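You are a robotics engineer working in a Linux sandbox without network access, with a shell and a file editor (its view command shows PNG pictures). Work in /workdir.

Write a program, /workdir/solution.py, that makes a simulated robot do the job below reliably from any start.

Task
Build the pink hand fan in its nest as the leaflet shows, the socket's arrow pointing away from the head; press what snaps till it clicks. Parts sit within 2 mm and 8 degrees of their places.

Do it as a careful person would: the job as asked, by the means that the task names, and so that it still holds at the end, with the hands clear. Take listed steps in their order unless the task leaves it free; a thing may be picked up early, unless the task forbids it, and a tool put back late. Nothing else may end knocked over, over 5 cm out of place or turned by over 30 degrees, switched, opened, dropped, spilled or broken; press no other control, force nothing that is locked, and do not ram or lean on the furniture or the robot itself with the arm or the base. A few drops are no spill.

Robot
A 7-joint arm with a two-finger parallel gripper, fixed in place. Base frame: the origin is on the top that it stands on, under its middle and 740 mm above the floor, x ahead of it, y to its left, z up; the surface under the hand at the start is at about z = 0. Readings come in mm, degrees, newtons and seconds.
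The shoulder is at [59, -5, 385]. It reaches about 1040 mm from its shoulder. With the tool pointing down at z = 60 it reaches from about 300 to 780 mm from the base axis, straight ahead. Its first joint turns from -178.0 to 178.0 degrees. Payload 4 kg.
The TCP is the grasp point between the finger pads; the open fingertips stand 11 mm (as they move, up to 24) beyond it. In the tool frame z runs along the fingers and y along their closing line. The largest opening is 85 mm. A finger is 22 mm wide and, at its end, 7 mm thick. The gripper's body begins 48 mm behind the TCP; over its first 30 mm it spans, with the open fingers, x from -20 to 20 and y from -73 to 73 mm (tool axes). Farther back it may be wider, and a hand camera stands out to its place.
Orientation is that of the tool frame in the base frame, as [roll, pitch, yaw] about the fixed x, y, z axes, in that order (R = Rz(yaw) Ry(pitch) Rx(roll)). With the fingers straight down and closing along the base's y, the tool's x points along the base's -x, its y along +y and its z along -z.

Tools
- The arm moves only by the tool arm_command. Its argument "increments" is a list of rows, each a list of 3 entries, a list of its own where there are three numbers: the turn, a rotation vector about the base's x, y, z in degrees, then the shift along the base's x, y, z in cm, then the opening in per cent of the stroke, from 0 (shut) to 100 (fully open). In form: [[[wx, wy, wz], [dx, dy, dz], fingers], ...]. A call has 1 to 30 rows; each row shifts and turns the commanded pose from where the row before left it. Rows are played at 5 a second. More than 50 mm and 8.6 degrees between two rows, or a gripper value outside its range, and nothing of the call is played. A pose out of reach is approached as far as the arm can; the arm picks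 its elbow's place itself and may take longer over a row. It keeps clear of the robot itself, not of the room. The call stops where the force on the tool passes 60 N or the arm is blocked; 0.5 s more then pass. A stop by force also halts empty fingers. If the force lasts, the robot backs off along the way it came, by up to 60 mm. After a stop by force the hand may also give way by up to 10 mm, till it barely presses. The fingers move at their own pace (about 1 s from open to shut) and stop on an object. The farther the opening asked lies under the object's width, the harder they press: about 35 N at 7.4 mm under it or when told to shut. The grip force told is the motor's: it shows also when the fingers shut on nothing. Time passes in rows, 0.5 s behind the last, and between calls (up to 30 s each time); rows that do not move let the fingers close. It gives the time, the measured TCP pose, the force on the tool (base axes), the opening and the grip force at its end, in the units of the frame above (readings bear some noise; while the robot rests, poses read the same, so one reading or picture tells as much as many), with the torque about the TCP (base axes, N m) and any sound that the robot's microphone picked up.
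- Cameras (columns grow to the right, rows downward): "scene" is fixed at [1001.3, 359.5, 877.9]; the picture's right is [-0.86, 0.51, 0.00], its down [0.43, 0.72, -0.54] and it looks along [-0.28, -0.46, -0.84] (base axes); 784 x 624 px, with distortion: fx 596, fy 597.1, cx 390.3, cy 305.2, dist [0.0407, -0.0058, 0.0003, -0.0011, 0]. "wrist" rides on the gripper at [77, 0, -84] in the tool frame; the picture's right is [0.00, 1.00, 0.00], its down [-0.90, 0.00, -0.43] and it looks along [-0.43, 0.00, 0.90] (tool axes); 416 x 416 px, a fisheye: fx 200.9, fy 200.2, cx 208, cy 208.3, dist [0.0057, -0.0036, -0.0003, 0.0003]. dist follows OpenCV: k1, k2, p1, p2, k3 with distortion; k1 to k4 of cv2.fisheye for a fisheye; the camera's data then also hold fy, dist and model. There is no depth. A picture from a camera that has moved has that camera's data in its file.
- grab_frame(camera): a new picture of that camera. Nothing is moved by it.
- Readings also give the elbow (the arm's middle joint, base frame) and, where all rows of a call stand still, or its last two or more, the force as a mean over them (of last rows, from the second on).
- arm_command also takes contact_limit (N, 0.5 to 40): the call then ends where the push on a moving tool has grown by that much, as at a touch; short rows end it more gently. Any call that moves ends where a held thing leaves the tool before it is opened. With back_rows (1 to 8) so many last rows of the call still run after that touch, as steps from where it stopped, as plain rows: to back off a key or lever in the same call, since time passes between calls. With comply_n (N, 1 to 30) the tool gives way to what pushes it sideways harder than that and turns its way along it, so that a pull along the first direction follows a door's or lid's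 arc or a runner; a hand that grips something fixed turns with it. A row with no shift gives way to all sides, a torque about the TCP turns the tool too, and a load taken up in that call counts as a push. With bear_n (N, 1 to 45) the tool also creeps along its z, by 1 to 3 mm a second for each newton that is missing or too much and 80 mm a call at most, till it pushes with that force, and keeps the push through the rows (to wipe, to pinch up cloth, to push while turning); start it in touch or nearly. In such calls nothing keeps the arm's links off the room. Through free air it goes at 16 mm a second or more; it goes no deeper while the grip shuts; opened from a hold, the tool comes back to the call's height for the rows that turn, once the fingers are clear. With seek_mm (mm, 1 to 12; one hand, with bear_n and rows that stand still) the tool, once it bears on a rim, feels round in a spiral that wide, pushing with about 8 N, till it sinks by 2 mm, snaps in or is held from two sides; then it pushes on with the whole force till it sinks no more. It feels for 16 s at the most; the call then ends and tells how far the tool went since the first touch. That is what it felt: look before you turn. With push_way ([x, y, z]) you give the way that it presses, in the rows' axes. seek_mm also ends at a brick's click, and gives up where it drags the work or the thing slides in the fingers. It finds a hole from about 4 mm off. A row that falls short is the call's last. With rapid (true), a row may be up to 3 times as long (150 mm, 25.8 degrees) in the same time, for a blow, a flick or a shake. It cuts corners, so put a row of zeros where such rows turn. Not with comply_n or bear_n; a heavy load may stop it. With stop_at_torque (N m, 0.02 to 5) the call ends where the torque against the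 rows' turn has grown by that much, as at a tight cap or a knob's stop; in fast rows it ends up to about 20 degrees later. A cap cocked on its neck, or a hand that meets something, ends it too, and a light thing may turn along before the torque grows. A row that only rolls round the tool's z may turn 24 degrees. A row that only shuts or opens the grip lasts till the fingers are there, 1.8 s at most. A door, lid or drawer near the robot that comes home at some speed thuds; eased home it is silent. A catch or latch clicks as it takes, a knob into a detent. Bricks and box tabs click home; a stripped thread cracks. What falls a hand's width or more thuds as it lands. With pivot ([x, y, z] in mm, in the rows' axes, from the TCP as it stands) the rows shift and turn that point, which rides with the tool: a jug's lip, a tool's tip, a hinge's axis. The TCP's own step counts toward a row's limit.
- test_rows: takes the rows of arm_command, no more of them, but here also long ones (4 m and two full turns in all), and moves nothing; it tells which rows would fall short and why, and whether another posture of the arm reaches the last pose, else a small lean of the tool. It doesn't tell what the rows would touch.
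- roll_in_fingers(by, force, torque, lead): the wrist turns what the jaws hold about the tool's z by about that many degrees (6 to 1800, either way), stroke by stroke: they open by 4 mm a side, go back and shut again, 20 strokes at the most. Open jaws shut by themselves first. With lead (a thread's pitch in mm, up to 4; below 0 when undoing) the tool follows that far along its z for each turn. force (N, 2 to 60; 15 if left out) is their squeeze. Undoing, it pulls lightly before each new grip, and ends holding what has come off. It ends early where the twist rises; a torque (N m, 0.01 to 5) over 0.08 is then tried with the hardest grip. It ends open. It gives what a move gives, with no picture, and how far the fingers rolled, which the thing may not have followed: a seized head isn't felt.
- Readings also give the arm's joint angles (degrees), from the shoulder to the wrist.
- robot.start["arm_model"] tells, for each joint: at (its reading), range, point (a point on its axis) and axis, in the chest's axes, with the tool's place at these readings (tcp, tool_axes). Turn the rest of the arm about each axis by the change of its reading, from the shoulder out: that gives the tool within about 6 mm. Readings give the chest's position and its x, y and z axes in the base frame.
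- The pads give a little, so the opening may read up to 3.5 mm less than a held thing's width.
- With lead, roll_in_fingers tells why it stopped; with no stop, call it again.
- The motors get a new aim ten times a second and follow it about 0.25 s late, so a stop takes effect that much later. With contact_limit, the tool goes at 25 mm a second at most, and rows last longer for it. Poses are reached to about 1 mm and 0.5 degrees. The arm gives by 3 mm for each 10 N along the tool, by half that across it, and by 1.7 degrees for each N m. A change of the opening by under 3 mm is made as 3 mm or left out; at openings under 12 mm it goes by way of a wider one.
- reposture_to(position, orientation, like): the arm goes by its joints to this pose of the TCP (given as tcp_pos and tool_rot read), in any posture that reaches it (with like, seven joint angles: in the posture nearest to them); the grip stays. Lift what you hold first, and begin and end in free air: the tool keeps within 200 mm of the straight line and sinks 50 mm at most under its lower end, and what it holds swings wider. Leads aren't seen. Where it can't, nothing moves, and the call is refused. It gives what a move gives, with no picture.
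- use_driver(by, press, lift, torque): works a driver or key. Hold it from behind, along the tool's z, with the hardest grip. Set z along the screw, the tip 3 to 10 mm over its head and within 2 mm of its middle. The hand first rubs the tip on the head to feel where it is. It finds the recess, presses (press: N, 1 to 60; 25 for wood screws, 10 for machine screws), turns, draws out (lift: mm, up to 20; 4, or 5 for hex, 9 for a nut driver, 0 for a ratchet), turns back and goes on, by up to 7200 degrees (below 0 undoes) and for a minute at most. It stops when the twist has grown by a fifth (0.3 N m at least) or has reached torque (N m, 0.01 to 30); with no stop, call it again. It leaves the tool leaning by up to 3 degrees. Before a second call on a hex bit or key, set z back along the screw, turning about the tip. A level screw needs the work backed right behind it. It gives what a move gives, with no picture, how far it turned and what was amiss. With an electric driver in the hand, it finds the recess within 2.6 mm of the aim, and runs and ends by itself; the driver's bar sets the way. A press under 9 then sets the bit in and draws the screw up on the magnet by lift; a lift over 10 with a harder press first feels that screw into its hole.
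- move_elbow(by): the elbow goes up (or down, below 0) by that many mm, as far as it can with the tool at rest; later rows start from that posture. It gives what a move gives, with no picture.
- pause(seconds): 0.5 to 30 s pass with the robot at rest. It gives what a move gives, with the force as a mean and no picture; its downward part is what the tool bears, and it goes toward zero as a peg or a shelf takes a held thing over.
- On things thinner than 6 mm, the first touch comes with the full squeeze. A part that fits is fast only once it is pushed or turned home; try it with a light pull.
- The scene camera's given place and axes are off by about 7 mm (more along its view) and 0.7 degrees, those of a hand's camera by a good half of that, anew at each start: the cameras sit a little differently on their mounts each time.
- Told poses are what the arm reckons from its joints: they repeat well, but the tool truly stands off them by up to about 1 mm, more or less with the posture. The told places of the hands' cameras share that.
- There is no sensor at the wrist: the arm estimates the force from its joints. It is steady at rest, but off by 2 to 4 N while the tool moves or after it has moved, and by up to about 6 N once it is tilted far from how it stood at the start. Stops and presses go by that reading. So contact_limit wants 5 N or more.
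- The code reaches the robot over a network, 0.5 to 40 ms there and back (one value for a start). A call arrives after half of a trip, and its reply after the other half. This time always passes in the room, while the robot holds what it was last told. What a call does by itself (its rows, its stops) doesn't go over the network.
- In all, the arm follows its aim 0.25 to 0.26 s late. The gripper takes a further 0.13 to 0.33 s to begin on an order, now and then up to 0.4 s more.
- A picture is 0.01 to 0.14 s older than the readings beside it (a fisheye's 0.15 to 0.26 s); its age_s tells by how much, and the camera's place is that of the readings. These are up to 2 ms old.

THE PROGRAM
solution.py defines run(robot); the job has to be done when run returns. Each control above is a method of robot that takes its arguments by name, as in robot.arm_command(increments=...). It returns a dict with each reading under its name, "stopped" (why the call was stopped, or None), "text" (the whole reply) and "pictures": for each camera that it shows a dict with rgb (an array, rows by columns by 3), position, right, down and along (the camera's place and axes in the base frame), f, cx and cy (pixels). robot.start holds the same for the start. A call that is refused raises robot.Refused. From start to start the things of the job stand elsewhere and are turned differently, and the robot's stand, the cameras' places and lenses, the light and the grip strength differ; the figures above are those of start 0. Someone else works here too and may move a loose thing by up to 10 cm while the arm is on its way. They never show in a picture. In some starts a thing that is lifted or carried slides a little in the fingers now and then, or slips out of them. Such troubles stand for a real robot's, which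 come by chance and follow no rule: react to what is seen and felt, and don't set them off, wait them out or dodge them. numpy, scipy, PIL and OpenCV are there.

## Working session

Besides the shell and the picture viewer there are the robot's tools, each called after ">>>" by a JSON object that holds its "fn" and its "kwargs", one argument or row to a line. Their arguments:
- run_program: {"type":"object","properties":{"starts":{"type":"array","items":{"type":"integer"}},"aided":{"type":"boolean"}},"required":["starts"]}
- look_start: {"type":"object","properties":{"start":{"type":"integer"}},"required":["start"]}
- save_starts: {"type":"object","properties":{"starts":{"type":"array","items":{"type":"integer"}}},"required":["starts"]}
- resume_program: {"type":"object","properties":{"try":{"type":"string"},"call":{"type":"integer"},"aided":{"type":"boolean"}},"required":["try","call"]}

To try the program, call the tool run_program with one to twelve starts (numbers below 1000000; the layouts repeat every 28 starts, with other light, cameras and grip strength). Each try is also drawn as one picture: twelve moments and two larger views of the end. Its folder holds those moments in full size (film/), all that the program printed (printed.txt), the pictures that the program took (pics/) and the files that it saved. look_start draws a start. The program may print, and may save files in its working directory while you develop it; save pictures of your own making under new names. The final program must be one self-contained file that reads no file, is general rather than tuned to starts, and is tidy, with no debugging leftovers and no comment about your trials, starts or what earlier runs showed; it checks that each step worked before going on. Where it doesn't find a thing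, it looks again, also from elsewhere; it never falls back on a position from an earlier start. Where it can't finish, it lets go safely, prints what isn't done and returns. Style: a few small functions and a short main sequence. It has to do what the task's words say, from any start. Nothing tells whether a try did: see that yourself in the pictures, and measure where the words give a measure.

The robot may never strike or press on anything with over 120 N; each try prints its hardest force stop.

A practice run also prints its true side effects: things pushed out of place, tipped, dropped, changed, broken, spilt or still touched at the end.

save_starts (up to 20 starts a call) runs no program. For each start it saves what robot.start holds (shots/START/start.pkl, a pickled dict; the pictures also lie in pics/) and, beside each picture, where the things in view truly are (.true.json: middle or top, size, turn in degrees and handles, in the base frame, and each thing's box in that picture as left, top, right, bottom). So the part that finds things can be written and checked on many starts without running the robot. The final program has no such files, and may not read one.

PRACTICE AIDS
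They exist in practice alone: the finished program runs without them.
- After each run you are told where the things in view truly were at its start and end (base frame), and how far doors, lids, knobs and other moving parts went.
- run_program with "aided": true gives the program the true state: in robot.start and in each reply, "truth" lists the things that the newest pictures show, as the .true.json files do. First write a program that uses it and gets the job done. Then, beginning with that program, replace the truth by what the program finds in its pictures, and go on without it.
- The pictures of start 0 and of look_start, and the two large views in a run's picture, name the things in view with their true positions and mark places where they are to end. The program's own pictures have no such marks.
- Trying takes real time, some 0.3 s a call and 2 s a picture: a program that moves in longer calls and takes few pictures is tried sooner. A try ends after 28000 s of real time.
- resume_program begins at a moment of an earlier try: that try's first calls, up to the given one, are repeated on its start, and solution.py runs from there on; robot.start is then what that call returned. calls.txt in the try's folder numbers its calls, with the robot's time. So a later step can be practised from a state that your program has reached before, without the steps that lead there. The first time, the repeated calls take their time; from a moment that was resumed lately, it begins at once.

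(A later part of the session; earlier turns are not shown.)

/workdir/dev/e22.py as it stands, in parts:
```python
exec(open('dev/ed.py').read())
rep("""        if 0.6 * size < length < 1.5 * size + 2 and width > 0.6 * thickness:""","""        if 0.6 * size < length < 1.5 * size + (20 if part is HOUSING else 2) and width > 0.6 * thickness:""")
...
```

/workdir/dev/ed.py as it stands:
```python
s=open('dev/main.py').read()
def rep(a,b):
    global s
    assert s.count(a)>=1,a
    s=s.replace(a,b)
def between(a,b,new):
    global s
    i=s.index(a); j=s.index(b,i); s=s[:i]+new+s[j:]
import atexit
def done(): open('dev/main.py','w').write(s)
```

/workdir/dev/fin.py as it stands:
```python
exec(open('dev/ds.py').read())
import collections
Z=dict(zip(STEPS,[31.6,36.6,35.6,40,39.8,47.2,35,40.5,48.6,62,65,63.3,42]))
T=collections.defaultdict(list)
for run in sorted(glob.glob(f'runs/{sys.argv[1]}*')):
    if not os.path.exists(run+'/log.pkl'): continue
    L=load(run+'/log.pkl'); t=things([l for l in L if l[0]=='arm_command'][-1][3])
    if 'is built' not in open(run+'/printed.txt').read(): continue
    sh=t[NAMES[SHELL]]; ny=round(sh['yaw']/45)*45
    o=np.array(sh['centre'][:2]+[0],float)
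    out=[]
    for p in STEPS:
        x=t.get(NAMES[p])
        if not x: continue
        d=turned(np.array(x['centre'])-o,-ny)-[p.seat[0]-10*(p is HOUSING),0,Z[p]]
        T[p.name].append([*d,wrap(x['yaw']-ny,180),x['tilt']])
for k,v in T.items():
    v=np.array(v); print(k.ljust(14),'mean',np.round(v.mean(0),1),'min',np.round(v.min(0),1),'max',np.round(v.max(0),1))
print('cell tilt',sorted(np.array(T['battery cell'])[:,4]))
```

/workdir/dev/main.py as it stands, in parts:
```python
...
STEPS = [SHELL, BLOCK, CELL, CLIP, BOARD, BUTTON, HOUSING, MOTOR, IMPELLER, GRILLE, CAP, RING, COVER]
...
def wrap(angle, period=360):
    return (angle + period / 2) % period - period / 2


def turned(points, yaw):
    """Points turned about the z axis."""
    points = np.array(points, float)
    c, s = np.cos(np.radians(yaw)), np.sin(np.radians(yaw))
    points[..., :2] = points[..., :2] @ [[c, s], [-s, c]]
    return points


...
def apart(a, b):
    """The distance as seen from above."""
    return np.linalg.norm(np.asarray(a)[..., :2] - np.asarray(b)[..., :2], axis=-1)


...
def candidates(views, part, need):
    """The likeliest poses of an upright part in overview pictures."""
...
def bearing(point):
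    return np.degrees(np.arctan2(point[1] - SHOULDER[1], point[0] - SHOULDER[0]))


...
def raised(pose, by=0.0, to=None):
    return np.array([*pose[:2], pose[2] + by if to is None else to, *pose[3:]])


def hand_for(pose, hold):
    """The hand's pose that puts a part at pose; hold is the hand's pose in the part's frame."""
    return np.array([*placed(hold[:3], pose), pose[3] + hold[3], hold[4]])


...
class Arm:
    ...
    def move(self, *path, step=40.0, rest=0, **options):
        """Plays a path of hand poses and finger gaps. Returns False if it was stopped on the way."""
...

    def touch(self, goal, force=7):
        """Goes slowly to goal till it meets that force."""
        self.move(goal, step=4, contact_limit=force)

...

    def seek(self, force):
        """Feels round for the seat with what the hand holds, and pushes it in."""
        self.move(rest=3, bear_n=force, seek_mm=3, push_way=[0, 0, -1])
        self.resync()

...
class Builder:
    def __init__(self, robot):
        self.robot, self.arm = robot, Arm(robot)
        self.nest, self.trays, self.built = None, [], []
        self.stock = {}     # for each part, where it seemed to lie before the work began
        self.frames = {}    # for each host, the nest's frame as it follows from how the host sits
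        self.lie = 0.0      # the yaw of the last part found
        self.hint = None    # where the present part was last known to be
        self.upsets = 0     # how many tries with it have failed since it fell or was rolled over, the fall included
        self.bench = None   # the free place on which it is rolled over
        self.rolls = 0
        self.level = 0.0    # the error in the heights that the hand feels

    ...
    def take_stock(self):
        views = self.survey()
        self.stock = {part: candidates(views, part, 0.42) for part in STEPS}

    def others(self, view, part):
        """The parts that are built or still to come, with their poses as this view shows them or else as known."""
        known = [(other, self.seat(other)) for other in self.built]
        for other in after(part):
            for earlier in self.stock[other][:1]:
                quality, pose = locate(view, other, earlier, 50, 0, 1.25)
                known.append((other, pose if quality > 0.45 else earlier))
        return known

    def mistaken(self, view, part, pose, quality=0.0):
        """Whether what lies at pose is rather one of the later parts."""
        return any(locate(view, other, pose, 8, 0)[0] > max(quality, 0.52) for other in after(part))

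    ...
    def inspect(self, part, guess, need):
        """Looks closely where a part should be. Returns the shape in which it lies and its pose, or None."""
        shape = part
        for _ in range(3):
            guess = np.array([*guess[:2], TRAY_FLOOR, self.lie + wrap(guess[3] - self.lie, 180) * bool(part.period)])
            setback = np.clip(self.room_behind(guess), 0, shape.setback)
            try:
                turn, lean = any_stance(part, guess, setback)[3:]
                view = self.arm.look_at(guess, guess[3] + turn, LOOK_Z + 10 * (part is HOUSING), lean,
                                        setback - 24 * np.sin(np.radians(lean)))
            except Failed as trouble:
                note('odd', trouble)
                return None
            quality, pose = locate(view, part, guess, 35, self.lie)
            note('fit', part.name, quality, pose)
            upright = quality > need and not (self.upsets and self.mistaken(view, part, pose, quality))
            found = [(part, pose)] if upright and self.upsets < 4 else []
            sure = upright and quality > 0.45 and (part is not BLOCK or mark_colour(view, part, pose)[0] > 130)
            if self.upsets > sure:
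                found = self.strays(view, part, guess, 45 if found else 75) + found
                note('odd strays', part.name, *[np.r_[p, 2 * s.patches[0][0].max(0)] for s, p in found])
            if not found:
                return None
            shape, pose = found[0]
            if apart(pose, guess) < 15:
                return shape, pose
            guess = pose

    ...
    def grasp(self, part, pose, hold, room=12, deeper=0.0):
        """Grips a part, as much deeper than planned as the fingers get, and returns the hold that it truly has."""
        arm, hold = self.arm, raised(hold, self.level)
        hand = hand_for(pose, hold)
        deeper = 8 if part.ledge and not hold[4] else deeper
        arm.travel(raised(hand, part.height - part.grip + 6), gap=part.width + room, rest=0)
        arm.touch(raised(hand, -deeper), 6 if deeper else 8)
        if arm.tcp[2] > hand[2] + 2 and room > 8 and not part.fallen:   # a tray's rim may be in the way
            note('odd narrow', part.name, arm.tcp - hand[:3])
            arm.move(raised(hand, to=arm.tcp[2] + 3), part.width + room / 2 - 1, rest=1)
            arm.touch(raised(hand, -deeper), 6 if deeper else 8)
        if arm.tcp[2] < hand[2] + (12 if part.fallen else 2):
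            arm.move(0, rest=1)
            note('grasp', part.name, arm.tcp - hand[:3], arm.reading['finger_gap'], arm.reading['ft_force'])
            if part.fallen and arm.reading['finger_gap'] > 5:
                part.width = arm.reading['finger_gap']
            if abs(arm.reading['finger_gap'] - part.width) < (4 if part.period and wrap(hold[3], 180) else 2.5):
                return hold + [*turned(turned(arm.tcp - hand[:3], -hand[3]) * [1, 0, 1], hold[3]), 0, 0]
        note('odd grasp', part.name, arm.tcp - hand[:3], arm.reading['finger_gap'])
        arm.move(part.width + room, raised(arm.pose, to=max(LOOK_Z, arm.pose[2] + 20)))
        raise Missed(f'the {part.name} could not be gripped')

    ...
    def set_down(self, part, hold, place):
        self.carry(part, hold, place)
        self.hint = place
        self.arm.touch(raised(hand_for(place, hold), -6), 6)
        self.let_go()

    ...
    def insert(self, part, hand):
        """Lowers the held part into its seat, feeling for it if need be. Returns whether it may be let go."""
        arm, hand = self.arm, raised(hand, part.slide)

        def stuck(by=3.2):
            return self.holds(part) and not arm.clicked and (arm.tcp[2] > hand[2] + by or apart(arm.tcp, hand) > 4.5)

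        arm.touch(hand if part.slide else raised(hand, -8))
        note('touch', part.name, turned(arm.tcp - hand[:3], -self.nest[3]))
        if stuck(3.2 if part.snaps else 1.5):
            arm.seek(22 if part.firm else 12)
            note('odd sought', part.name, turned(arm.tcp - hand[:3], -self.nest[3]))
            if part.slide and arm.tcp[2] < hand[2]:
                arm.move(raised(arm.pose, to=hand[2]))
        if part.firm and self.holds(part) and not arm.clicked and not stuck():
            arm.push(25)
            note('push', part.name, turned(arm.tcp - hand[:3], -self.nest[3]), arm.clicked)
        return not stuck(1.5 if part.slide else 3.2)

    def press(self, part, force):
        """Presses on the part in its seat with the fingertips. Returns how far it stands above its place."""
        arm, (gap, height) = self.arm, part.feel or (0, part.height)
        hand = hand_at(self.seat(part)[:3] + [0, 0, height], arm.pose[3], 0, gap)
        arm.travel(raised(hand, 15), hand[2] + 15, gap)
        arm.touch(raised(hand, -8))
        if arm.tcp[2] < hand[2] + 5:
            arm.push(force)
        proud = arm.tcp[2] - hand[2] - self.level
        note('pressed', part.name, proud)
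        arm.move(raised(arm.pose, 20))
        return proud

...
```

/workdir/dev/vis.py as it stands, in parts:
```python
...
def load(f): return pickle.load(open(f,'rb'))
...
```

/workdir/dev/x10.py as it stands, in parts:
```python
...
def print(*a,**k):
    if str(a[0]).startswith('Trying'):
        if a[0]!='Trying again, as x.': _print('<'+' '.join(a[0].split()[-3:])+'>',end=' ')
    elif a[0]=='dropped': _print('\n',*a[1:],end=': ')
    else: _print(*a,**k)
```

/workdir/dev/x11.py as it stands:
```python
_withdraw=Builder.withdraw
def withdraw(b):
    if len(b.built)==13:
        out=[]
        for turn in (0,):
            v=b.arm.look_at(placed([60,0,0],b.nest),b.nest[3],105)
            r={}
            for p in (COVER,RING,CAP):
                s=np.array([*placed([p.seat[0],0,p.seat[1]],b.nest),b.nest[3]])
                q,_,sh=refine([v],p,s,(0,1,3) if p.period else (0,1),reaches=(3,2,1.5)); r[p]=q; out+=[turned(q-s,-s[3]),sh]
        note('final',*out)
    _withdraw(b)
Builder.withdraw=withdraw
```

>>> {"fn": "run_program", "kwargs": {
  "starts": [70,71,72,73,74,75,76,77,78,79],
  "aided": true
}}

```text
start 70: the program ran to its end; ended at 508 s after 258 calls; force stops 0; side effects: none; picture: runs/050_start70/film.png
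truly, at the start (base frame, mm): ribbed handle shell middle [732.0, -326.0, 11.0], turned 90.0 degrees; charging socket block middle [731.0, -436.0, 14.0], turned 90.0 degrees; fan battery cell middle [612.0, -139.0, 12.0], turned 90.0 degrees; switch board middle [664.0, -280.0, 10.0], turned 90.0 degrees; head housing middle [763.0, 157.0, 31.0], turned 76.0 degrees; small motor middle [802.0, 245.0, 19.0], turned 76.0 degrees; front grille middle [634.0, 177.0, 8.0], turned 76.0 degrees; cell clip middle [664.0, -350.0, 11.0], turned 90.0 degrees; button cap middle [663.0, -420.0, 10.0], turned 90.0 degrees; loose impeller middle [735.0, 248.0, 12.0], turned 76.0 degrees; display cap middle [698.0, 163.0, 8.0], turned 76.0 degrees; front ring middle [654.0, 265.0, 9.0], turned 76.0 degrees; handle cover middle [599.0, -350.0, 13.0], turned 90.0 degrees; hand fan leaflet middle [398.0, -176.0, 133.0], turned 85.0 degrees; handle parts tray middle [667.0, -350.0, 7.0], turned 90.0 degrees
truly, at the end (base frame, mm): ribbed handle shell middle [715.0, -113.0, 32.0], turned 90.0 degrees; head housing middle [715.0, -27.0, 35.0], turned 90.0 degrees; front grille middle [716.0, -17.0, 62.0], turned 90.0 degrees; button cap middle [715.0, -79.0, 47.0], turned 90.0 degrees; loose impeller middle [715.0, -18.0, 49.0], turned 89.0 degrees; display cap middle [716.0, -17.0, 65.0], turned 88.0 degrees; front ring middle [715.0, -18.0, 63.0], turned 89.0 degrees; handle cover middle [715.0, -113.0, 42.0], turned 90.0 degrees; handle parts tray middle [667.0, -350.0, 7.0], turned 90.0 degrees; hand fan leaflet middle [398.0, -176.0, 133.0], turned 85.0 degrees; head parts tray middle [709.0, 204.0, 7.0], turned 76.0 degrees
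Trying again, as the motor could not be gripped.
The fan is built.

start 71: the program ran to its end; ended at 472 s after 255 calls; force stops 0; side effects: none; picture: runs/050_start71/film.png
truly, at the start (base frame, mm): ribbed handle shell middle [708.0, -319.0, 11.0], turned 86.0 degrees; charging socket block middle [700.0, -429.0, 14.0], turned 86.0 degrees; fan battery cell middle [520.0, -33.0, 9.0], turned 77.0 degrees; switch board middle [643.0, -269.0, 10.0], turned 86.0 degrees; head housing middle [772.0, 187.0, 31.0], turned 108.0 degrees; small motor middle [756.0, 281.0, 19.0], turned 108.0 degrees; front grille middle [653.0, 134.0, 8.0], turned 108.0 degrees; cell clip middle [639.0, -339.0, 11.0], turned 86.0 degrees; button cap middle [634.0, -409.0, 10.0], turned 86.0 degrees; loose impeller middle [699.0, 248.0, 12.0], turned 108.0 degrees; display cap middle [714.0, 156.0, 8.0], turned 108.0 degrees; front ring middle [621.0, 218.0, 9.0], turned 108.0 degrees; handle cover middle [574.0, -335.0, 13.0], turned 86.0 degrees; hand fan leaflet middle [376.0, -17.0, 133.0], turned 87.0 degrees; boxed wrist strap middle [334.0, 246.0, 14.0], turned 90.0 degrees; head parts tray middle [700.0, 197.0, 7.0], turned 108.0 degrees
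truly, at the end (base frame, mm): ribbed handle shell middle [665.0, -113.0, 32.0], turned 90.0 degrees; head housing middle [665.0, -27.0, 35.0], turned 90.0 degrees; front grille middle [665.0, -18.0, 62.0], turned 90.0 degrees; button cap middle [665.0, -79.0, 47.0], turned 90.0 degrees; loose impeller middle [665.0, -17.0, 49.0], turned 88.0 degrees; display cap middle [665.0, -18.0, 65.0], turned 90.0 degrees; front ring middle [665.0, -17.0, 63.0], turned 90.0 degrees; handle cover middle [665.0, -113.0, 42.0], turned 90.0 degrees; handle parts tray middle [641.0, -339.0, 7.0], turned 86.0 degrees; hand fan leaflet middle [376.0, -17.0, 133.0], turned 87.0 degrees; head parts tray middle [700.0, 197.0, 7.0], turned 108.0 degrees
Trying again, as the cell clip could not be gripped.
The fan is built.

start 72: the program ran to its end; ended at 428 s after 224 calls; force stops 0; side effects: none; picture: runs/050_start72/film.png
truly, at the start (base frame, mm): ribbed handle shell middle [680.0, -223.0, 11.0], turned 90.0 degrees; charging socket block middle [680.0, -333.0, 14.0], turned 90.0 degrees; fan battery cell middle [585.0, 76.0, 9.0], turned 94.0 degrees; switch board middle [612.0, -178.0, 10.0], turned 90.0 degrees; head housing middle [775.0, 234.0, 31.0], turned 94.0 degrees; small motor middle [784.0, 329.0, 19.0], turned 94.0 degrees; front grille middle [646.0, 213.0, 8.0], turned 94.0 degrees; cell clip middle [612.0, -248.0, 11.0], turned 90.0 degrees; button cap middle [612.0, -318.0, 10.0], turned 90.0 degrees; loose impeller middle [720.0, 312.0, 12.0], turned 94.0 degrees; display cap middle [711.0, 219.0, 8.0], turned 94.0 degrees; front ring middle [637.0, 303.0, 9.0], turned 94.0 degrees; handle cover middle [547.0, -248.0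, 13.0], turned 90.0 degrees; boxed wrist strap middle [334.0, 346.0, 14.0], turned 90.0 degrees; boxed wrist strap middle [336.0, 397.0, 14.0], turned 89.0 degrees; boxed wrist strap middle [336.0, 449.0, 14.0], turned 88.0 degrees
truly, at the end (base frame, mm): ribbed handle shell middle [665.0, -13.0, 32.0], turned 90.0 degrees; head housing middle [665.0, 73.0, 35.0], turned 89.0 degrees; front grille middle [666.0, 83.0, 62.0], turned 89.0 degrees; button cap middle [664.0, 21.0, 47.0], turned 90.0 degrees; loose impeller middle [665.0, 82.0, 49.0], turned 89.0 degrees; display cap middle [666.0, 83.0, 65.0], turned 89.0 degrees; front ring middle [665.0, 82.0, 63.0], turned 90.0 degrees; handle cover middle [665.0, -13.0, 42.0], turned 90.0 degrees; handle parts tray middle [615.0, -248.0, 7.0], turned 90.0 degrees; hand fan leaflet middle [371.0, 60.0, 133.0], turned 93.0 degrees; head parts tray middle [708.0, 262.0, 7.0], turned 94.0 degrees
The fan is built.

start 73: the program ran to its end; ended at 497 s after 259 calls; force stops 0; side effects: none; picture: runs/050_start73/film.png
truly, at the start (base frame, mm): ribbed handle shell middle [722.0, -367.0, 11.0], turned 88.0 degrees; charging socket block middle [718.0, -477.0, 14.0], turned 88.0 degrees; fan battery cell middle [578.0, -142.0, 9.0], turned 69.0 degrees; switch board middle [656.0, -319.0, 10.0], turned 88.0 degrees; head housing middle [762.0, 103.0, 31.0], turned 98.0 degrees; small motor middle [763.0, 198.0, 19.0], turned 98.0 degrees; front grille middle [635.0, 71.0, 8.0], turned 98.0 degrees; cell clip middle [653.0, -389.0, 11.0], turned 88.0 degrees; button cap middle [650.0, -459.0, 10.0], turned 88.0 degrees; loose impeller middle [700.0, 176.0, 12.0], turned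 98.0 degrees; display cap middle [699.0, 83.0, 8.0], turned 98.0 degrees; front ring middle [619.0, 160.0, 9.0], turned 98.0 degrees; handle cover middle [588.0, -386.0, 13.0], turned 88.0 degrees; hand fan leaflet middle [386.0, -88.0, 133.0], turned 87.0 degrees; head parts tray middle [693.0, 125.0, 7.0], turned 98.0 degrees; handle parts tray middle [656.0, -389.0, 7.0], turned 88.0 degrees
truly, at the end (base frame, mm): ribbed handle shell middle [715.0, -163.0, 32.0], turned 90.0 degrees; head housing middle [715.0, -77.0, 35.0], turned 90.0 degrees; front grille middle [716.0, -67.0, 62.0], turned 89.0 degrees; button cap middle [714.0, -129.0, 47.0], turned 88.0 degrees; loose impeller middle [715.0, -67.0, 49.0], turned 89.0 degrees; display cap middle [716.0, -67.0, 65.0], turned 90.0 degrees; front ring middle [715.0, -67.0, 63.0], turned 90.0 degrees; handle cover middle [715.0, -163.0, 42.0], turned 90.0 degrees; handle parts tray middle [656.0, -389.0, 7.0], turned 88.0 degrees; hand fan leaflet middle [386.0, -88.0, 133.0], turned 87.0 degrees; head parts tray middle [693.0, 125.0, 7.0], turned 98.0 degrees
Trying again, as the button cap could not be gripped.
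The fan is built.

start 74: the program ran to its end; ended at 550 s after 264 calls; force stops 0; side effects: none; picture: runs/050_start74/film.png
truly, at the start (base frame, mm): ribbed handle shell middle [699.0, -370.0, 11.0], turned 92.0 degrees; charging socket block middle [703.0, -480.0, 14.0], turned 92.0 degrees; fan battery cell middle [567.0, -101.0, 9.0], turned 102.0 degrees; switch board middle [630.0, -328.0, 10.0], turned 92.0 degrees; head housing middle [703.0, 95.0, 31.0], turned 60.0 degrees; small motor middle [763.0, 169.0, 19.0], turned 60.0 degrees; front grille middle [584.0, 148.0, 8.0], turned 60.0 degrees; cell clip middle [632.0, -398.0, 11.0], turned 92.0 degrees; button cap middle [634.0, -467.0, 10.0], turned 92.0 degrees; loose impeller middle [700.0, 191.0, 12.0], turned 60.0 degrees; display cap middle [642.0, 118.0, 8.0], turned 60.0 degrees; front ring middle [626.0, 228.0, 9.0], turned 60.0 degrees; handle cover middle [567.0, -399.0, 13.0], turned 92.0 degrees; hand fan leaflet middle [363.0, -93.0, 133.0], turned 95.0 degrees; head parts tray middle [663.0, 155.0, 7.0], turned 60.0 degrees
truly, at the end (base frame, mm): ribbed handle shell middle [665.0, -163.0, 32.0], turned 90.0 degrees; head housing middle [665.0, -77.0, 35.0], turned 90.0 degrees; front grille middle [666.0, -67.0, 62.0], turned 89.0 degrees; button cap middle [665.0, -129.0, 47.0], turned 89.0 degrees; loose impeller middle [665.0, -67.0, 49.0], turned 86.0 degrees; display cap middle [666.0, -67.0, 65.0], turned 80.0 degrees; front ring middle [665.0, -67.0, 63.0], turned 82.0 degrees; handle cover middle [665.0, -163.0, 42.0], turned 89.0 degrees; handle parts tray middle [635.0, -397.0, 7.0], turned 92.0 degrees; hand fan leaflet middle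 [363.0, -93.0, 133.0], turned 95.0 degrees; head parts tray middle [663.0, 155.0, 7.0], turned 60.0 degrees
Trying again, as the head housing stuck above its seat.
Trying again, as the front ring stuck above its seat.
The fan is built.

start 75: the program ran to its end; ended at 440 s after 239 calls; force stops 0; side effects: none; picture: runs/050_start75/film.png
truly, at the start (base frame, mm): ribbed handle shell middle [702.0, -218.0, 11.0], turned 89.0 degrees; charging socket block middle [699.0, -328.0, 14.0], turned 89.0 degrees; fan battery cell middle [547.0, 69.0, 9.0], turned 100.0 degrees; switch board middle [635.0, -171.0, 10.0], turned 89.0 degrees; head housing middle [720.0, 276.0, 31.0], turned 118.0 degrees; small motor middle [689.0, 366.0, 19.0], turned 118.0 degrees; front grille middle [612.0, 203.0, 8.0], turned 118.0 degrees; cell clip middle [633.0, -241.0, 11.0], turned 89.0 degrees; button cap middle [631.0, -311.0, 10.0], turned 89.0 degrees; loose impeller middle [638.0, 324.0, 12.0], turned 118.0 degrees; display cap middle [668.0, 236.0, 8.0], turned 118.0 degrees; front ring middle [567.0, 282.0, 9.0], turned 118.0 degrees; handle cover middle [568.0, -240.0, 13.0], turned 89.0 degrees; hand fan leaflet middle [367.0, -92.0, 133.0], turned 95.0 degrees; handle parts tray middle [636.0, -241.0, 7.0], turned 89.0 degrees
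truly, at the end (base frame, mm): ribbed handle shell middle [665.0, -12.0, 32.0], turned 90.0 degrees; head housing middle [665.0, 73.0, 35.0], turned 90.0 degrees; front grille middle [666.0, 83.0, 62.0], turned 92.0 degrees; button cap middle [665.0, 23.0, 47.0], turned 90.0 degrees; loose impeller middle [665.0, 83.0, 49.0], turned 90.0 degrees; display cap middle [666.0, 83.0, 65.0], turned 91.0 degrees; front ring middle [665.0, 83.0, 63.0], turned 91.0 degrees; handle cover middle [665.0, -12.0, 42.0], turned 90.0 degrees; handle parts tray middle [636.0, -241.0, 7.0], turned 89.0 degrees; hand fan leaflet middle [367.0, -92.0, 133.0], turned 95.0 degrees; head parts tray middle [648.0, 274.0, 7.0], turned 118.0 degrees
Trying again, as the cell clip could not be gripped.
Trying again, as the cell clip could not be gripped.
The fan is built.

start 76: the program ran to its end; ended at 442 s after 233 calls; force stops 0; side effects: none; picture: runs/050_start76/film.png
truly, at the start (base frame, mm): ribbed handle shell middle [701.0, -218.0, 11.0], turned 87.0 degrees; charging socket block middle [696.0, -327.0, 14.0], turned 87.0 degrees; fan battery cell middle [541.0, 41.0, 9.0], turned 94.0 degrees; switch board middle [636.0, -169.0, 10.0], turned 87.0 degrees; head housing middle [757.0, 236.0, 31.0], turned 63.0 degrees; small motor middle [813.0, 314.0, 19.0], turned 63.0 degrees; front grille middle [635.0, 284.0, 8.0], turned 63.0 degrees; cell clip middle [632.0, -239.0, 11.0], turned 87.0 degrees; button cap middle [629.0, -309.0, 10.0], turned 87.0 degrees; loose impeller middle [749.0, 332.0, 12.0], turned 63.0 degrees; display cap middle [694.0, 257.0, 8.0], turned 63.0 degrees; front ring middle [673.0, 366.0, 9.0], turned 63.0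 degrees; handle cover middle [567.0, -236.0, 13.0], turned 87.0 degrees; boxed wrist strap middle [334.0, 346.0, 14.0], turned 90.0 degrees; hand fan leaflet middle [337.0, -45.0, 133.0], turned 91.0 degrees; head parts tray middle [713.0, 295.0, 7.0], turned 63.0 degrees
truly, at the end (base frame, mm): ribbed handle shell middle [665.0, -12.0, 32.0], turned 90.0 degrees; head housing middle [665.0, 74.0, 35.0], turned 91.0 degrees; front grille middle [665.0, 83.0, 62.0], turned 91.0 degrees; button cap middle [665.0, 22.0, 47.0], turned 88.0 degrees; loose impeller middle [665.0, 84.0, 49.0], turned 90.0 degrees; display cap middle [665.0, 83.0, 65.0], turned 20.0 degrees; front ring middle [665.0, 84.0, 63.0], turned 63.0 degrees; handle cover middle [665.0, -12.0, 42.0], turned 89.0 degrees; handle parts tray middle [635.0, -239.0, 7.0], turned 87.0 degrees; hand fan leaflet middle [337.0, -45.0, 133.0], turned 91.0 degrees; head parts tray middle [713.0, 295.0, 7.0], turned 63.0 degrees
Trying again, as the display cap was lost on its way.
The fan is built.

start 77: the program ran to its end; ended at 403 s after 212 calls; force stops 0; side effects: none; picture: runs/050_start77/film.png
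truly, at the start (base frame, mm): ribbed handle shell middle [683.0, -271.0, 11.0], turned 91.0 degrees; charging socket block middle [685.0, -381.0, 14.0], turned 91.0 degrees; fan battery cell middle [560.0, -12.0, 9.0], turned 72.0 degrees; switch board middle [614.0, -228.0, 10.0], turned 91.0 degrees; head housing middle [676.0, 192.0, 31.0], turned 99.0 degrees; small motor middle [676.0, 288.0, 19.0], turned 99.0 degrees; front grille middle [550.0, 160.0, 8.0], turned 99.0 degrees; cell clip middle [616.0, -298.0, 11.0], turned 91.0 degrees; button cap middle [617.0, -368.0, 10.0], turned 91.0 degrees; loose impeller middle [614.0, 265.0, 12.0], turned 99.0 degrees; display cap middle [613.0, 172.0, 8.0], turned 99.0 degrees; front ring middle [533.0, 249.0, 9.0], turned 99.0 degrees; handle cover middle [551.0, -299.0, 13.0], turned 91.0 degrees; hand fan leaflet middle [368.0, -164.0, 133.0], turned 85.0 degrees; handle parts tray middle [619.0, -297.0, 7.0], turned 91.0 degrees
truly, at the end (base frame, mm): ribbed handle shell middle [665.0, -62.0, 32.0], turned 90.0 degrees; head housing middle [665.0, 24.0, 35.0], turned 90.0 degrees; front grille middle [666.0, 33.0, 62.0], turned 90.0 degrees; button cap middle [665.0, -28.0, 47.0], turned 91.0 degrees; loose impeller middle [665.0, 34.0, 49.0], turned 90.0 degrees; display cap middle [666.0, 33.0, 65.0], turned 89.0 degrees; front ring middle [665.0, 34.0, 63.0], turned 89.0 degrees; handle cover middle [665.0, -62.0, 42.0], turned 90.0 degrees; handle parts tray middle [619.0, -297.0, 7.0], turned 91.0 degrees; hand fan leaflet middle [368.0, -164.0, 133.0], turned 85.0 degrees; head parts tray middle [607.0, 215.0, 7.0], turned 99.0 degrees
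The fan is built.

start 78: the program ran to its end; ended at 417 s after 215 calls; force stops 0; side effects: none; picture: runs/050_start78/film.png
truly, at the start (base frame, mm): ribbed handle shell middle [628.0, -324.0, 11.0], turned 85.0 degrees; charging socket block middle [618.0, -433.0, 14.0], turned 85.0 degrees; fan battery cell middle [517.0, -23.0, 9.0], turned 79.0 degrees; switch board middle [564.0, -273.0, 10.0], turned 85.0 degrees; head housing middle [663.0, 156.0, 31.0], turned 63.0 degrees; small motor middle [719.0, 234.0, 19.0], turned 63.0 degrees; front grille middle [541.0, 204.0, 8.0], turned 63.0 degrees; cell clip middle [558.0, -342.0, 11.0], turned 85.0 degrees; button cap middle [551.0, -412.0, 10.0], turned 85.0 degrees; loose impeller middle [655.0, 252.0, 12.0], turned 63.0 degrees; display cap middle [600.0, 176.0, 8.0], turned 63.0 degrees; front ring middle [579.0, 286.0, 9.0], turned 63.0 degrees; handle cover middle [493.0, -336.0, 13.0], turned 85.0 degrees; boxed wrist strap middle [286.0, 297.0, 14.0], turned 89.0 degrees; boxed wrist strap middle [284.0, 246.0, 14.0], turned 90.0 degrees; boxed wrist strap middle [286.0, 349.0, 14.0], turned 88.0 degrees
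truly, at the end (base frame, mm): ribbed handle shell middle [615.0, -113.0, 32.0], turned 90.0 degrees; head housing middle [615.0, -26.0, 35.0], turned 90.0 degrees; front grille middle [615.0, -17.0, 62.0], turned 89.0 degrees; button cap middle [614.0, -79.0, 47.0], turned 91.0 degrees; loose impeller middle [614.0, -16.0, 49.0], turned 90.0 degrees; display cap middle [615.0, -17.0, 65.0], turned 89.0 degrees; front ring middle [615.0, -17.0, 63.0], turned 90.0 degrees; handle cover middle [615.0, -113.0, 42.0], turned 90.0 degrees; handle parts tray middle [561.0, -343.0, 7.0], turned 85.0 degrees; hand fan leaflet middle [288.0, -92.0, 133.0], turned 93.0 degrees; head parts tray middle [619.0, 215.0, 7.0], turned 63.0 degrees
Trying again, as the handle cover stuck above its seat.
The fan is built.

start 79: the program ran to its end; ended at 442 s after 225 calls; force stops 0; side effects: none; picture: runs/050_start79/film.png
truly, at the start (base frame, mm): ribbed handle shell middle [685.0, -216.0, 11.0], turned 87.0 degrees; charging socket block middle [679.0, -326.0, 14.0], turned 87.0 degrees; fan battery cell middle [522.0, 30.0, 9.0], turned 93.0 degrees; switch board middle [619.0, -168.0, 10.0], turned 87.0 degrees; head housing middle [761.0, 255.0, 31.0], turned 83.0 degrees; small motor middle [788.0, 347.0, 19.0], turned 83.0 degrees; front grille middle [630.0, 260.0, 8.0], turned 83.0 degrees; cell clip middle [616.0, -238.0, 11.0], turned 87.0 degrees; button cap middle [612.0, -308.0, 10.0], turned 87.0 degrees; loose impeller middle [722.0, 343.0, 12.0], turned 83.0 degrees; display cap middle [695.0, 253.0, 8.0], turned 83.0 degrees; front ring middle [639.0, 349.0, 9.0], turned 83.0 degrees; handle cover middle [551.0, -234.0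, 13.0], turned 87.0 degrees; hand fan leaflet middle [373.0, 83.0, 133.0], turned 87.0 degrees; boxed wrist strap middle [334.0, 346.0, 14.0], turned 90.0 degrees; boxed wrist strap middle [336.0, 397.0, 14.0], turned 89.0 degrees
truly, at the end (base frame, mm): ribbed handle shell middle [665.0, -12.0, 32.0], turned 90.0 degrees; head housing middle [665.0, 74.0, 35.0], turned 90.0 degrees; front grille middle [666.0, 82.0, 62.0], turned 89.0 degrees; button cap middle [666.0, 22.0, 47.0], turned 90.0 degrees; loose impeller middle [665.0, 83.0, 49.0], turned 90.0 degrees; display cap middle [666.0, 82.0, 65.0], turned 91.0 degrees; front ring middle [665.0, 83.0, 63.0], turned 90.0 degrees; handle cover middle [665.0, -12.0, 42.0], turned 90.0 degrees; handle parts tray middle [619.0, -238.0, 7.0], turned 87.0 degrees; hand fan leaflet middle [373.0, 83.0, 133.0], turned 87.0 degrees; head parts tray middle [701.0, 296.0, 7.0], turned 83.0 degrees
The fan is built.
```

```bash
cd /workdir; grep -h ' final ' runs/050*/log.txt; python3 dev/summ.py 050 9 | cut -c1-130; python3 dev/fin.py 050 | sed -n '2,8p'
```

```text
 257 final [-1.00 -0.25 0.00 0.03] 0.80 [-1.02 -0.47 0.00 0.00] 0.74 [-1.63 -1.24 0.00 0.00] 0.54
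 254 final [-0.61 0.08 0.00 0.24] 0.84 [-0.30 0.06 0.00 0.00] 0.75 [-0.84 -0.11 0.00 0.00] 0.54
 223 final [-0.66 0.15 0.00 -0.12] 0.90 [-0.62 -0.10 0.00 0.00] 0.74 [-0.14 -1.19 0.00 0.00] 0.60
 258 final [-0.46 0.62 0.00 -0.20] 0.77 [-0.87 -0.12 0.00 0.00] 0.90 [-0.20 -1.08 0.00 0.00] 0.72
 263 final [-1.98 -0.34 0.00 -0.77] 0.84 [-0.30 -0.78 0.00 0.00] 0.94 [-0.21 -1.57 0.00 0.00] 0.66
 238 final [-0.22 -0.65 0.00 -0.24] 0.89 [-0.54 -0.27 0.00 0.00] 0.74 [-0.20 -1.04 0.00 0.00] 0.62
 232 final [0.35 0.06 0.00 -1.10] 0.77 [0.18 -0.33 0.00 0.00] 0.85 [-1.11 0.06 0.00 0.00] 0.68
 211 final [0.06 -0.58 0.00 0.09] 0.79 [-0.08 -0.55 0.00 0.00] 0.85 [0.13 -1.59 0.00 0.00] 0.66
 214 final [-1.50 0.32 0.00 -0.43] 0.84 [-0.16 0.31 0.00 0.00] 0.88 [0.00 -0.09 0.00 0.00] 0.70
 224 final [-0.38 -0.78 0.00 -0.07] 0.86 [-0.84 -0.66 0.00 0.00] 0.85 [-1.02 -1.51 0.00 0.00] 0.62
== runs/050_start70 grasps 18 cpu 29 Trying again, as the motor could not be gripped.
The fan is built.
   145 odd grasp motor [-0.13 0.18 0.54] 0.00
   148 fit motor 0.00 [766.2 246.4 0.00 0.00]
   150 fit motor 0.00 [832.2 246.1 0.00 0.00]
   152 fit motor 0.00 [629.1 -297.2 0.00 0.00]
   154 fit motor 0.00 [702.3 -231.1 0.00 0.00]
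   235 touch front ring [0.58 -0.94 3.80]
   236 odd sought front ring [-3.62 -0.14 0.90]
== runs/050_start71 grasps 18 cpu 30 Trying again, as the cell clip could not be gripped.
The fan is built.
   80 odd grasp cell clip [0.70 -0.20 -0.15] 0.00
   83 fit cell clip 0.00 [673.2 -371.2 0.00 70.00]
   85 fit cell clip 0.00 [673.0 -372.2 0.00 70.00]
   87 fit cell clip 0.36 [564.1 -121.3 0.00 78.33]
   149 touch head housing [-0.47 -1.03 7.80]
   150 STOP stopped in row 3: it sank and bears again, or is held from two sides; the commanded pose is now the measured one
   150 odd sought head housing [-1.16 0.67 0.10]
== runs/050_start72 grasps 15 cpu 26 The fan is built.
   71 touch cell clip [0.13 -1.69 5.00]
   72 STOP stopped in row 3: it sank and bears again, or is held from two sides; the commanded pose is now the measured one
   72 odd sought cell clip [1.44 1.20 0.60]
   218 touch handle cover [-0.28 -1.28 6.60]
   219 STOP stopped in row 3: it sank and bears again, or is held from two sides; the commanded pose is now the measured one
   219 odd sought handle cover [0.72 1.02 0.10]
== runs/050_start73 grasps 18 cpu 28 Trying again, as the button cap could not be gripped.
The fan is built
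   107 odd grasp button cap [-0.33 0.32 -0.09] 0.00
   110 fit button cap 0.00 [676.6 -424.4 0.00 0.00]
   112 fit button cap 0.00 [677.5 -423.5 0.00 0.00]
   114 fit button cap 0.00 [691.1 -352.8 0.00 0.00]
   116 fit button cap 0.00 [759.2 189.8 0.00 0.00]
   153 touch head housing [-0.02 -0.91 7.50]
   154 STOP stopped in row 3: it sank and bears again, or is held from two sides; the commanded pose is now the measured one
   154 odd sought head housing [-1.32 0.59 -0.10]
== runs/050_start74 grasps 18 cpu 29 Trying again, as the head housing stuck above its seat.
Trying again, 
   32 pressed handle shell 1.72
   130 touch head housing [0.25 -0.24 7.40]
   131 STOP stopped in row 3: it sank and bears again, or is held from two sides; the commanded pose is now the measured one
   131 odd sought head housing [4.63 4.68 1.50]
   131 odd put back head housing
   197 touch front grille [0.11 -1.01 2.90]
   198 odd sought front grille [3.20 2.00 0.70]
   228 touch front ring [-0.67 -0.62 3.50]
   229 odd sought front ring [4.53 0.70 1.40]
== runs/050_start75 grasps 18 cpu 29 Trying again, as the cell clip could not be gripped.
Trying again, as 
   68 odd grasp cell clip [-0.19 0.55 -0.15] 0.00
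   71 fit cell clip 0.00 [623.6 -276.0 0.00 50.00]
   73 fit cell clip 0.00 [628.1 -275.8 0.00 110.0]
   75 fit cell clip 0.49 [556.7 -19.03 0.00 94.65]
   78 odd grasp cell clip [-0.22 0.33 -0.35] 0.00
   81 fit cell clip 0.46 [557.8 -19.96 0.00 88.89]
   83 fit cell clip 0.00 [658.1 -275.8 0.00 0.00]
   85 fit cell clip 0.41 [564.1 -21.54 0.00 78.45]
   217 touch front ring [-0.06 -0.49 2.80]
== runs/050_start76 grasps 16 cpu 26 Trying again, as the display cap was lost on its way.
The fan is built
   186 STOP stopped in row 5: the held thing left the tool; the commanded pose is now the measured one
   226 touch handle cover [-0.06 0.74 3.50]
   227 odd sought handle cover [2.14 0.24 1.40]
== runs/050_start77 grasps 14 cpu 29 The fan is built.
   32 pressed handle shell 1.02
   206 touch handle cover [0.53 -0.42 8.40]
   207 STOP stopped in row 3: it sank and bears again, or is held from two sides; the commanded pose is now the measured one
   207 odd sought handle cover [-0.07 -0.32 0.30]
== runs/050_start78 grasps 14 cpu 28 Trying again, as the handle cover stuck above its seat.
The fan is bui
   90 fit button cap 0.00 [716.9 226.4 0.00 0.00]
   179 touch front ring [0.14 -0.55 2.70]
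   195 touch handle cover [-0.20 -0.11 7.30]
   196 odd sought handle cover [-0.08 1.59 3.80]
   196 odd put back handle cover
   209 touch handle cover [0.00 -0.72 7.10]
   210 STOP stopped in row 3: it sank and bears again, or is held from two sides; the commanded pose is now the measured one
   210 odd sought handle cover [1.12 0.77 0.40]
== runs/050_start79 grasps 15 cpu 27 The fan is built.
   27 touch handle shell [0.61 -0.11 2.70]
   28 STOP stopped in row 3: it sank and bears again, or is held from two sides; the commanded pose is now the measured one
   28 odd sought handle shell [0.51 0.39 2.90]
   218 touch handle cover [-0.02 -0.60 6.30]
   219 STOP stopped in row 3: it sank and bears again, or is held from two sides; the commanded pose is now the measured one
   219 odd sought handle cover [1.58 0.51 0.80]
socket block   mean [-0.7  0.4  0.4 -0.1  0. ] min [-0.7 -1.   0.4 -1.   0. ] max [-0.7  1.   0.4  0.   0. ]
battery cell   mean [-0.1  0.1  0.4  0.1 15.6] min [-0.5 -1.   0.4  0.  11. ] max [ 0.5  1.   0.4  1.  34. ]
cell clip      mean [-0.4 -0.   0.   0.   0. ] min [-0.4 -0.   0.  -1.   0. ] max [-0.4 -0.   0.   1.   0. ]
switch board   mean [-0.1  0.2  0.2  0.1  0. ] min [-0.2 -1.   0.2 -1.   0. ] max [0.8 1.  0.2 1.  0. ]
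button cap     mean [-0.1  0.2 -0.2 -0.3  0. ] min [-0.2 -1.  -0.2 -2.   0. ] max [ 0.8  1.  -0.2  1.   0. ]
head housing   mean [-0.5  0.   0.   0.   0. ] min [-1.5  0.   0.  -1.   0. ] max [0.5 0.  0.  1.  0. ]
motor          mean [-0.9 -0.1  0.5 -4.9  0. ] min [ -1.5  -1.    0.5 -38.    0. ] max [-0.5  0.   0.5  0.   0. ]
```

```bash
cd /workdir; cat > dev/t7.py <<'E'
exec(open('dev/ds.py').read())
import collections
S=collections.defaultdict(list)
for pat in ('040','043','048','050'):
  for run in sorted(glob.glob(f'runs/{pat}*')):
    L=load(run+'/log.pkl'); R={l[1]:l[3] for l in L if l[0]=='arm_command'}; A={l[1]:l[2] for l in L if l[0]=='arm_command'}
    nest=[l[2][1] for l in L if l[0]=='note' and l[2][0]=='calibrated'][-1]
    rad=lambda d,n:turned(d,-bearing(R[n]['tcp_pos']))
    for l in L:
        if l[0]!='note': continue
        k=l[2][0]; n=l[1]
        if k=='grasp': S['grasp',l[2][1]].append(rad(l[2][2],n))
        if k=='touch':
            d=rad(turned(l[2][2],nest[3]),n)
            if d[2]<2.3:
                S['touch',l[2][1]].append(d); S['  above',l[2][1]].append(d+rad(np.array(R[n-1]['tcp_pos'])-R[n]['tcp_pos'],n))
        if k=='pressed' and n-2 in R and 'contact_limit' in A[n-1]:
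            P=lambda i:np.array(R[i]['tcp_pos'])
            S['press: touch-above',l[2][1]].append(rad(P(n-1)-P(n-2),n)); S['press: push-touch',l[2][1]].append(rad(P(n)-P(n-1),n))
np.set_printoptions(precision=2,suppress=True)
for k in sorted(S,key=lambda k:k[0]):
    if k[1] in('battery cell','motor','front grille','display cap','front ring','handle cover','head housing'): v=np.array(S[k]); print(k,len(v),np.median(v,0),v.std(0)[:2])
E
python3 dev/t7.py
```

```text
('  above', 'battery cell') 35 [-0.13 -0.09 18.4 ] [0.41 0.34]
('  above', 'motor') 34 [-0.26  0.01 38.1 ] [0.34 0.4 ]
('  above', 'front grille') 33 [-0.29 -0.11 10.8 ] [0.39 0.38]
('  above', 'display cap') 34 [-0.16  0.   12.  ] [0.33 0.34]
('  above', 'handle cover') 25 [ 0.01 -0.11 42.2 ] [0.43 0.41]
('  above', 'head housing') 22 [-0.23  0.03 37.  ] [0.39 0.47]
('  above', 'front ring') 28 [-0.24 -0.   17.3 ] [0.46 0.46]
('grasp', 'battery cell') 37 [-0.02 -0.07 -0.15] [0.24 0.27]
('grasp', 'head housing') 36 [-0.2  -0.05  0.03] [0.45 0.33]
('grasp', 'motor') 58 [-0.02 -0.02  0.02] [0.35 0.34]
('grasp', 'front grille') 34 [ 0.25 -0.16  0.05] [0.31 0.39]
('grasp', 'display cap') 36 [ 0.04 -0.04 -0.06] [0.26 0.33]
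('grasp', 'front ring') 36 [-0.05  0.08 -0.16] [0.34 0.36]
('grasp', 'handle cover') 34 [ 0.06 -0.12 -0.11] [0.44 0.34]
('press: push-touch', 'battery cell') 36 [-0.21  0.06  0.  ] [0.35 0.25]
('press: push-touch', 'head housing') 35 [-0.1   0.03  0.  ] [0.24 0.33]
('press: push-touch', 'motor') 34 [-0.1   0.09  0.  ] [0.35 0.25]
('press: push-touch', 'front grille') 34 [-0.08 -0.02  0.  ] [0.35 0.18]
('press: push-touch', 'display cap') 34 [-0.09 -0.07 -0.6 ] [0.53 0.45]
('press: push-touch', 'front ring') 34 [-0.71  0.08 -1.2 ] [0.75 0.38]
('press: touch-above', 'battery cell') 36 [  0.77   0.14 -14.5 ] [0.43 0.35]
('press: touch-above', 'head housing') 35 [  0.41   0.08 -14.5 ] [0.54 0.45]
('press: touch-above', 'motor') 34 [  0.68   0.07 -14.8 ] [0.35 0.42]
('press: touch-above', 'front grille') 34 [  0.74   0.07 -14.45] [0.6  0.43]
('press: touch-above', 'display cap') 34 [  0.75   0.01 -13.8 ] [0.5  0.46]
('press: touch-above', 'front ring') 34 [  0.8    0.03 -13.1 ] [0.48 0.49]
('touch', 'battery cell') 35 [ 0.17 -0.   -0.3 ] [0.33 0.34]
('touch', 'motor') 34 [-0.06  0.1  -0.2 ] [0.3  0.39]
('touch', 'front grille') 33 [0.17 0.05 0.  ] [0.48 0.33]
('touch', 'display cap') 34 [0.37 0.01 1.1 ] [0.35 0.27]
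('touch', 'handle cover') 25 [0.29 0.14 1.7 ] [0.33 0.36]
('touch', 'head housing') 22 [ 0.43 -0.03  0.  ] [0.36 0.46]
('touch', 'front ring') 28 [0.38 0.12 0.7 ] [0.41 0.4 ]
```

```bash
cd /workdir; cp dev/main.py dev/main_v7d.py; cat > dev/e23.py <<'E'
exec(open('dev/ed.py').read())
between("    def touch(self","    def seek(",'''    def touch(self, goal, force=7, beyond=0.0):
        """Goes slowly to goal and on beyond it till it meets that force.

        Beyond the goal it aims a little inwards, as the arm gives outwards under a load.
        """
        end = goal + beyond * np.array([*turned([-0.2, 0], bearing(goal)), -1, 0, 0])
        self.move(*(pose for pose in (goal, end) if pose is not self.pose), step=4, contact_limit=force)

    def push(self, force):
        """Pushes down on what the hand touches."""
        self.touch(self.pose, force, 0.8 * force + 6)

''')
rep("self.move(*(pose for pose in (goal, end) if pose is not self.pose), step=4, contact_limit=force)","self.move(goal, end, step=4, contact_limit=force)")
rep("arm.touch(raised(hand, -deeper), 6 if deeper else 8)","arm.touch(hand, 6 if deeper else 8, deeper)")
rep("self.arm.touch(raised(hand_for(place, hold), -6), 6)","self.arm.touch(hand_for(place, hold), 6, beyond=6)")
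rep("arm.touch(hand if part.slide else raised(hand, -8))","arm.touch(hand, beyond=0 if part.slide else 8)")
rep("        arm.touch(raised(hand, -8))\n","        arm.touch(raised(hand, self.level), beyond=8)\n")
# places where the fingers found nothing
rep("self.stock = {part: candidates(views, part, 0.42) for part in STEPS}","self.stock = {part: candidates(views, part, 0.42)[:1] for part in STEPS}")
rep("for earlier in self.stock[other][:1]:","for earlier in self.stock[other]:")
rep("""            upright = quality > need and not (self.upsets and self.mistaken(view, part, pose, quality))
""","""            upright = (quality > need and all(apart(pose, place) > 6 for place in self.empty)
                       and not (self.upsets and self.mistaken(view, part, pose, quality)))
""")
rep("""            if part.fallen and arm.reading['finger_gap'] > 5:
                part.width = arm.reading['finger_gap']
""","""            if arm.reading['finger_gap'] < 5:
                self.empty.append(pose)
            elif part.fallen:
                part.width = arm.reading['finger_gap']
""")
rep("""        self.bench = None   # the free""","""        self.empty = []     # where the fingers have shut on nothing since it was last held
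        self.bench = None   # the free""")
rep("""            if abs(arm.reading['finger_gap'] - part.width) < (4 if part.period and wrap(hold[3], 180) else 2.5):
""","""            if abs(arm.reading['finger_gap'] - part.width) < (4 if part.period and wrap(hold[3], 180) else 2.5):
                self.empty.clear()
""")
done()
E
python3 dev/e23.py; grep -n 'def rows_to' -A14 dev/main.py | head -5; grep -n 'def grasp' -A27 dev/main.py; cat dev/main.py dev/dbg.py dev/x11.py > solution.py
```

```text
612:    def rows_to(self, goal, step):
613-        goal = np.array(goal, float)
614-        goal[3] = bearing(goal) + wrap(goal[3] - bearing(goal))
615-        way = goal - self.pose
616-        count = int(np.ceil(max(np.linalg.norm(way[:3]) / step, np.linalg.norm(way[3:]) / 7.5, 1)))
844:    def grasp(self, part, pose, hold, room=12, deeper=0.0):
845-        """Grips a part, as much deeper than planned as the fingers get, and returns the hold that it truly has."""
846-        arm, hold = self.arm, raised(hold, self.level)
847-        hand = hand_for(pose, hold)
848-        deeper = 8 if part.ledge and not hold[4] else deeper
849-        arm.travel(raised(hand, part.height - part.grip + 6), gap=part.width + room, rest=0)
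850-        arm.touch(hand, 6 if deeper else 8, deeper)
851-        if arm.tcp[2] > hand[2] + 2 and room > 8 and not part.fallen:   # a tray's rim may be in the way
852-            note('odd narrow', part.name, arm.tcp - hand[:3])
853-            arm.move(raised(hand, to=arm.tcp[2] + 3), part.width + room / 2 - 1, rest=1)
854-            arm.touch(hand, 6 if deeper else 8, deeper)
855-        if arm.tcp[2] < hand[2] + (12 if part.fallen else 2):
856-            arm.move(0, rest=1)
857-            note('grasp', part.name, arm.tcp - hand[:3], arm.reading['finger_gap'], arm.reading['ft_force'])
858-            if arm.reading['finger_gap'] < 5:
859-                self.empty.append(pose)
860-            elif part.fallen:
861-                part.width = arm.reading['finger_gap']
862-            if abs(arm.reading['finger_gap'] - part.width) < (4 if part.period and wrap(hold[3], 180) else 2.5):
863-                self.empty.clear()
864-                return hold + [*turned(turned(arm.tcp - hand[:3], -hand[3]) * [1, 0, 1], hold[3]), 0, 0]
865-        note('odd grasp', part.name, arm.tcp - hand[:3], arm.reading['finger_gap'])
866-        arm.move(part.width + room, raised(arm.pose, to=max(LOOK_Z, arm.pose[2] + 20)))
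867-        raise Missed(f'the {part.name} could not be gripped')
868-
869-    def holds(self, part):
870-        return self.arm.gap == 0 and self.arm.reading['finger_gap'] > part.width - 4
871-
```

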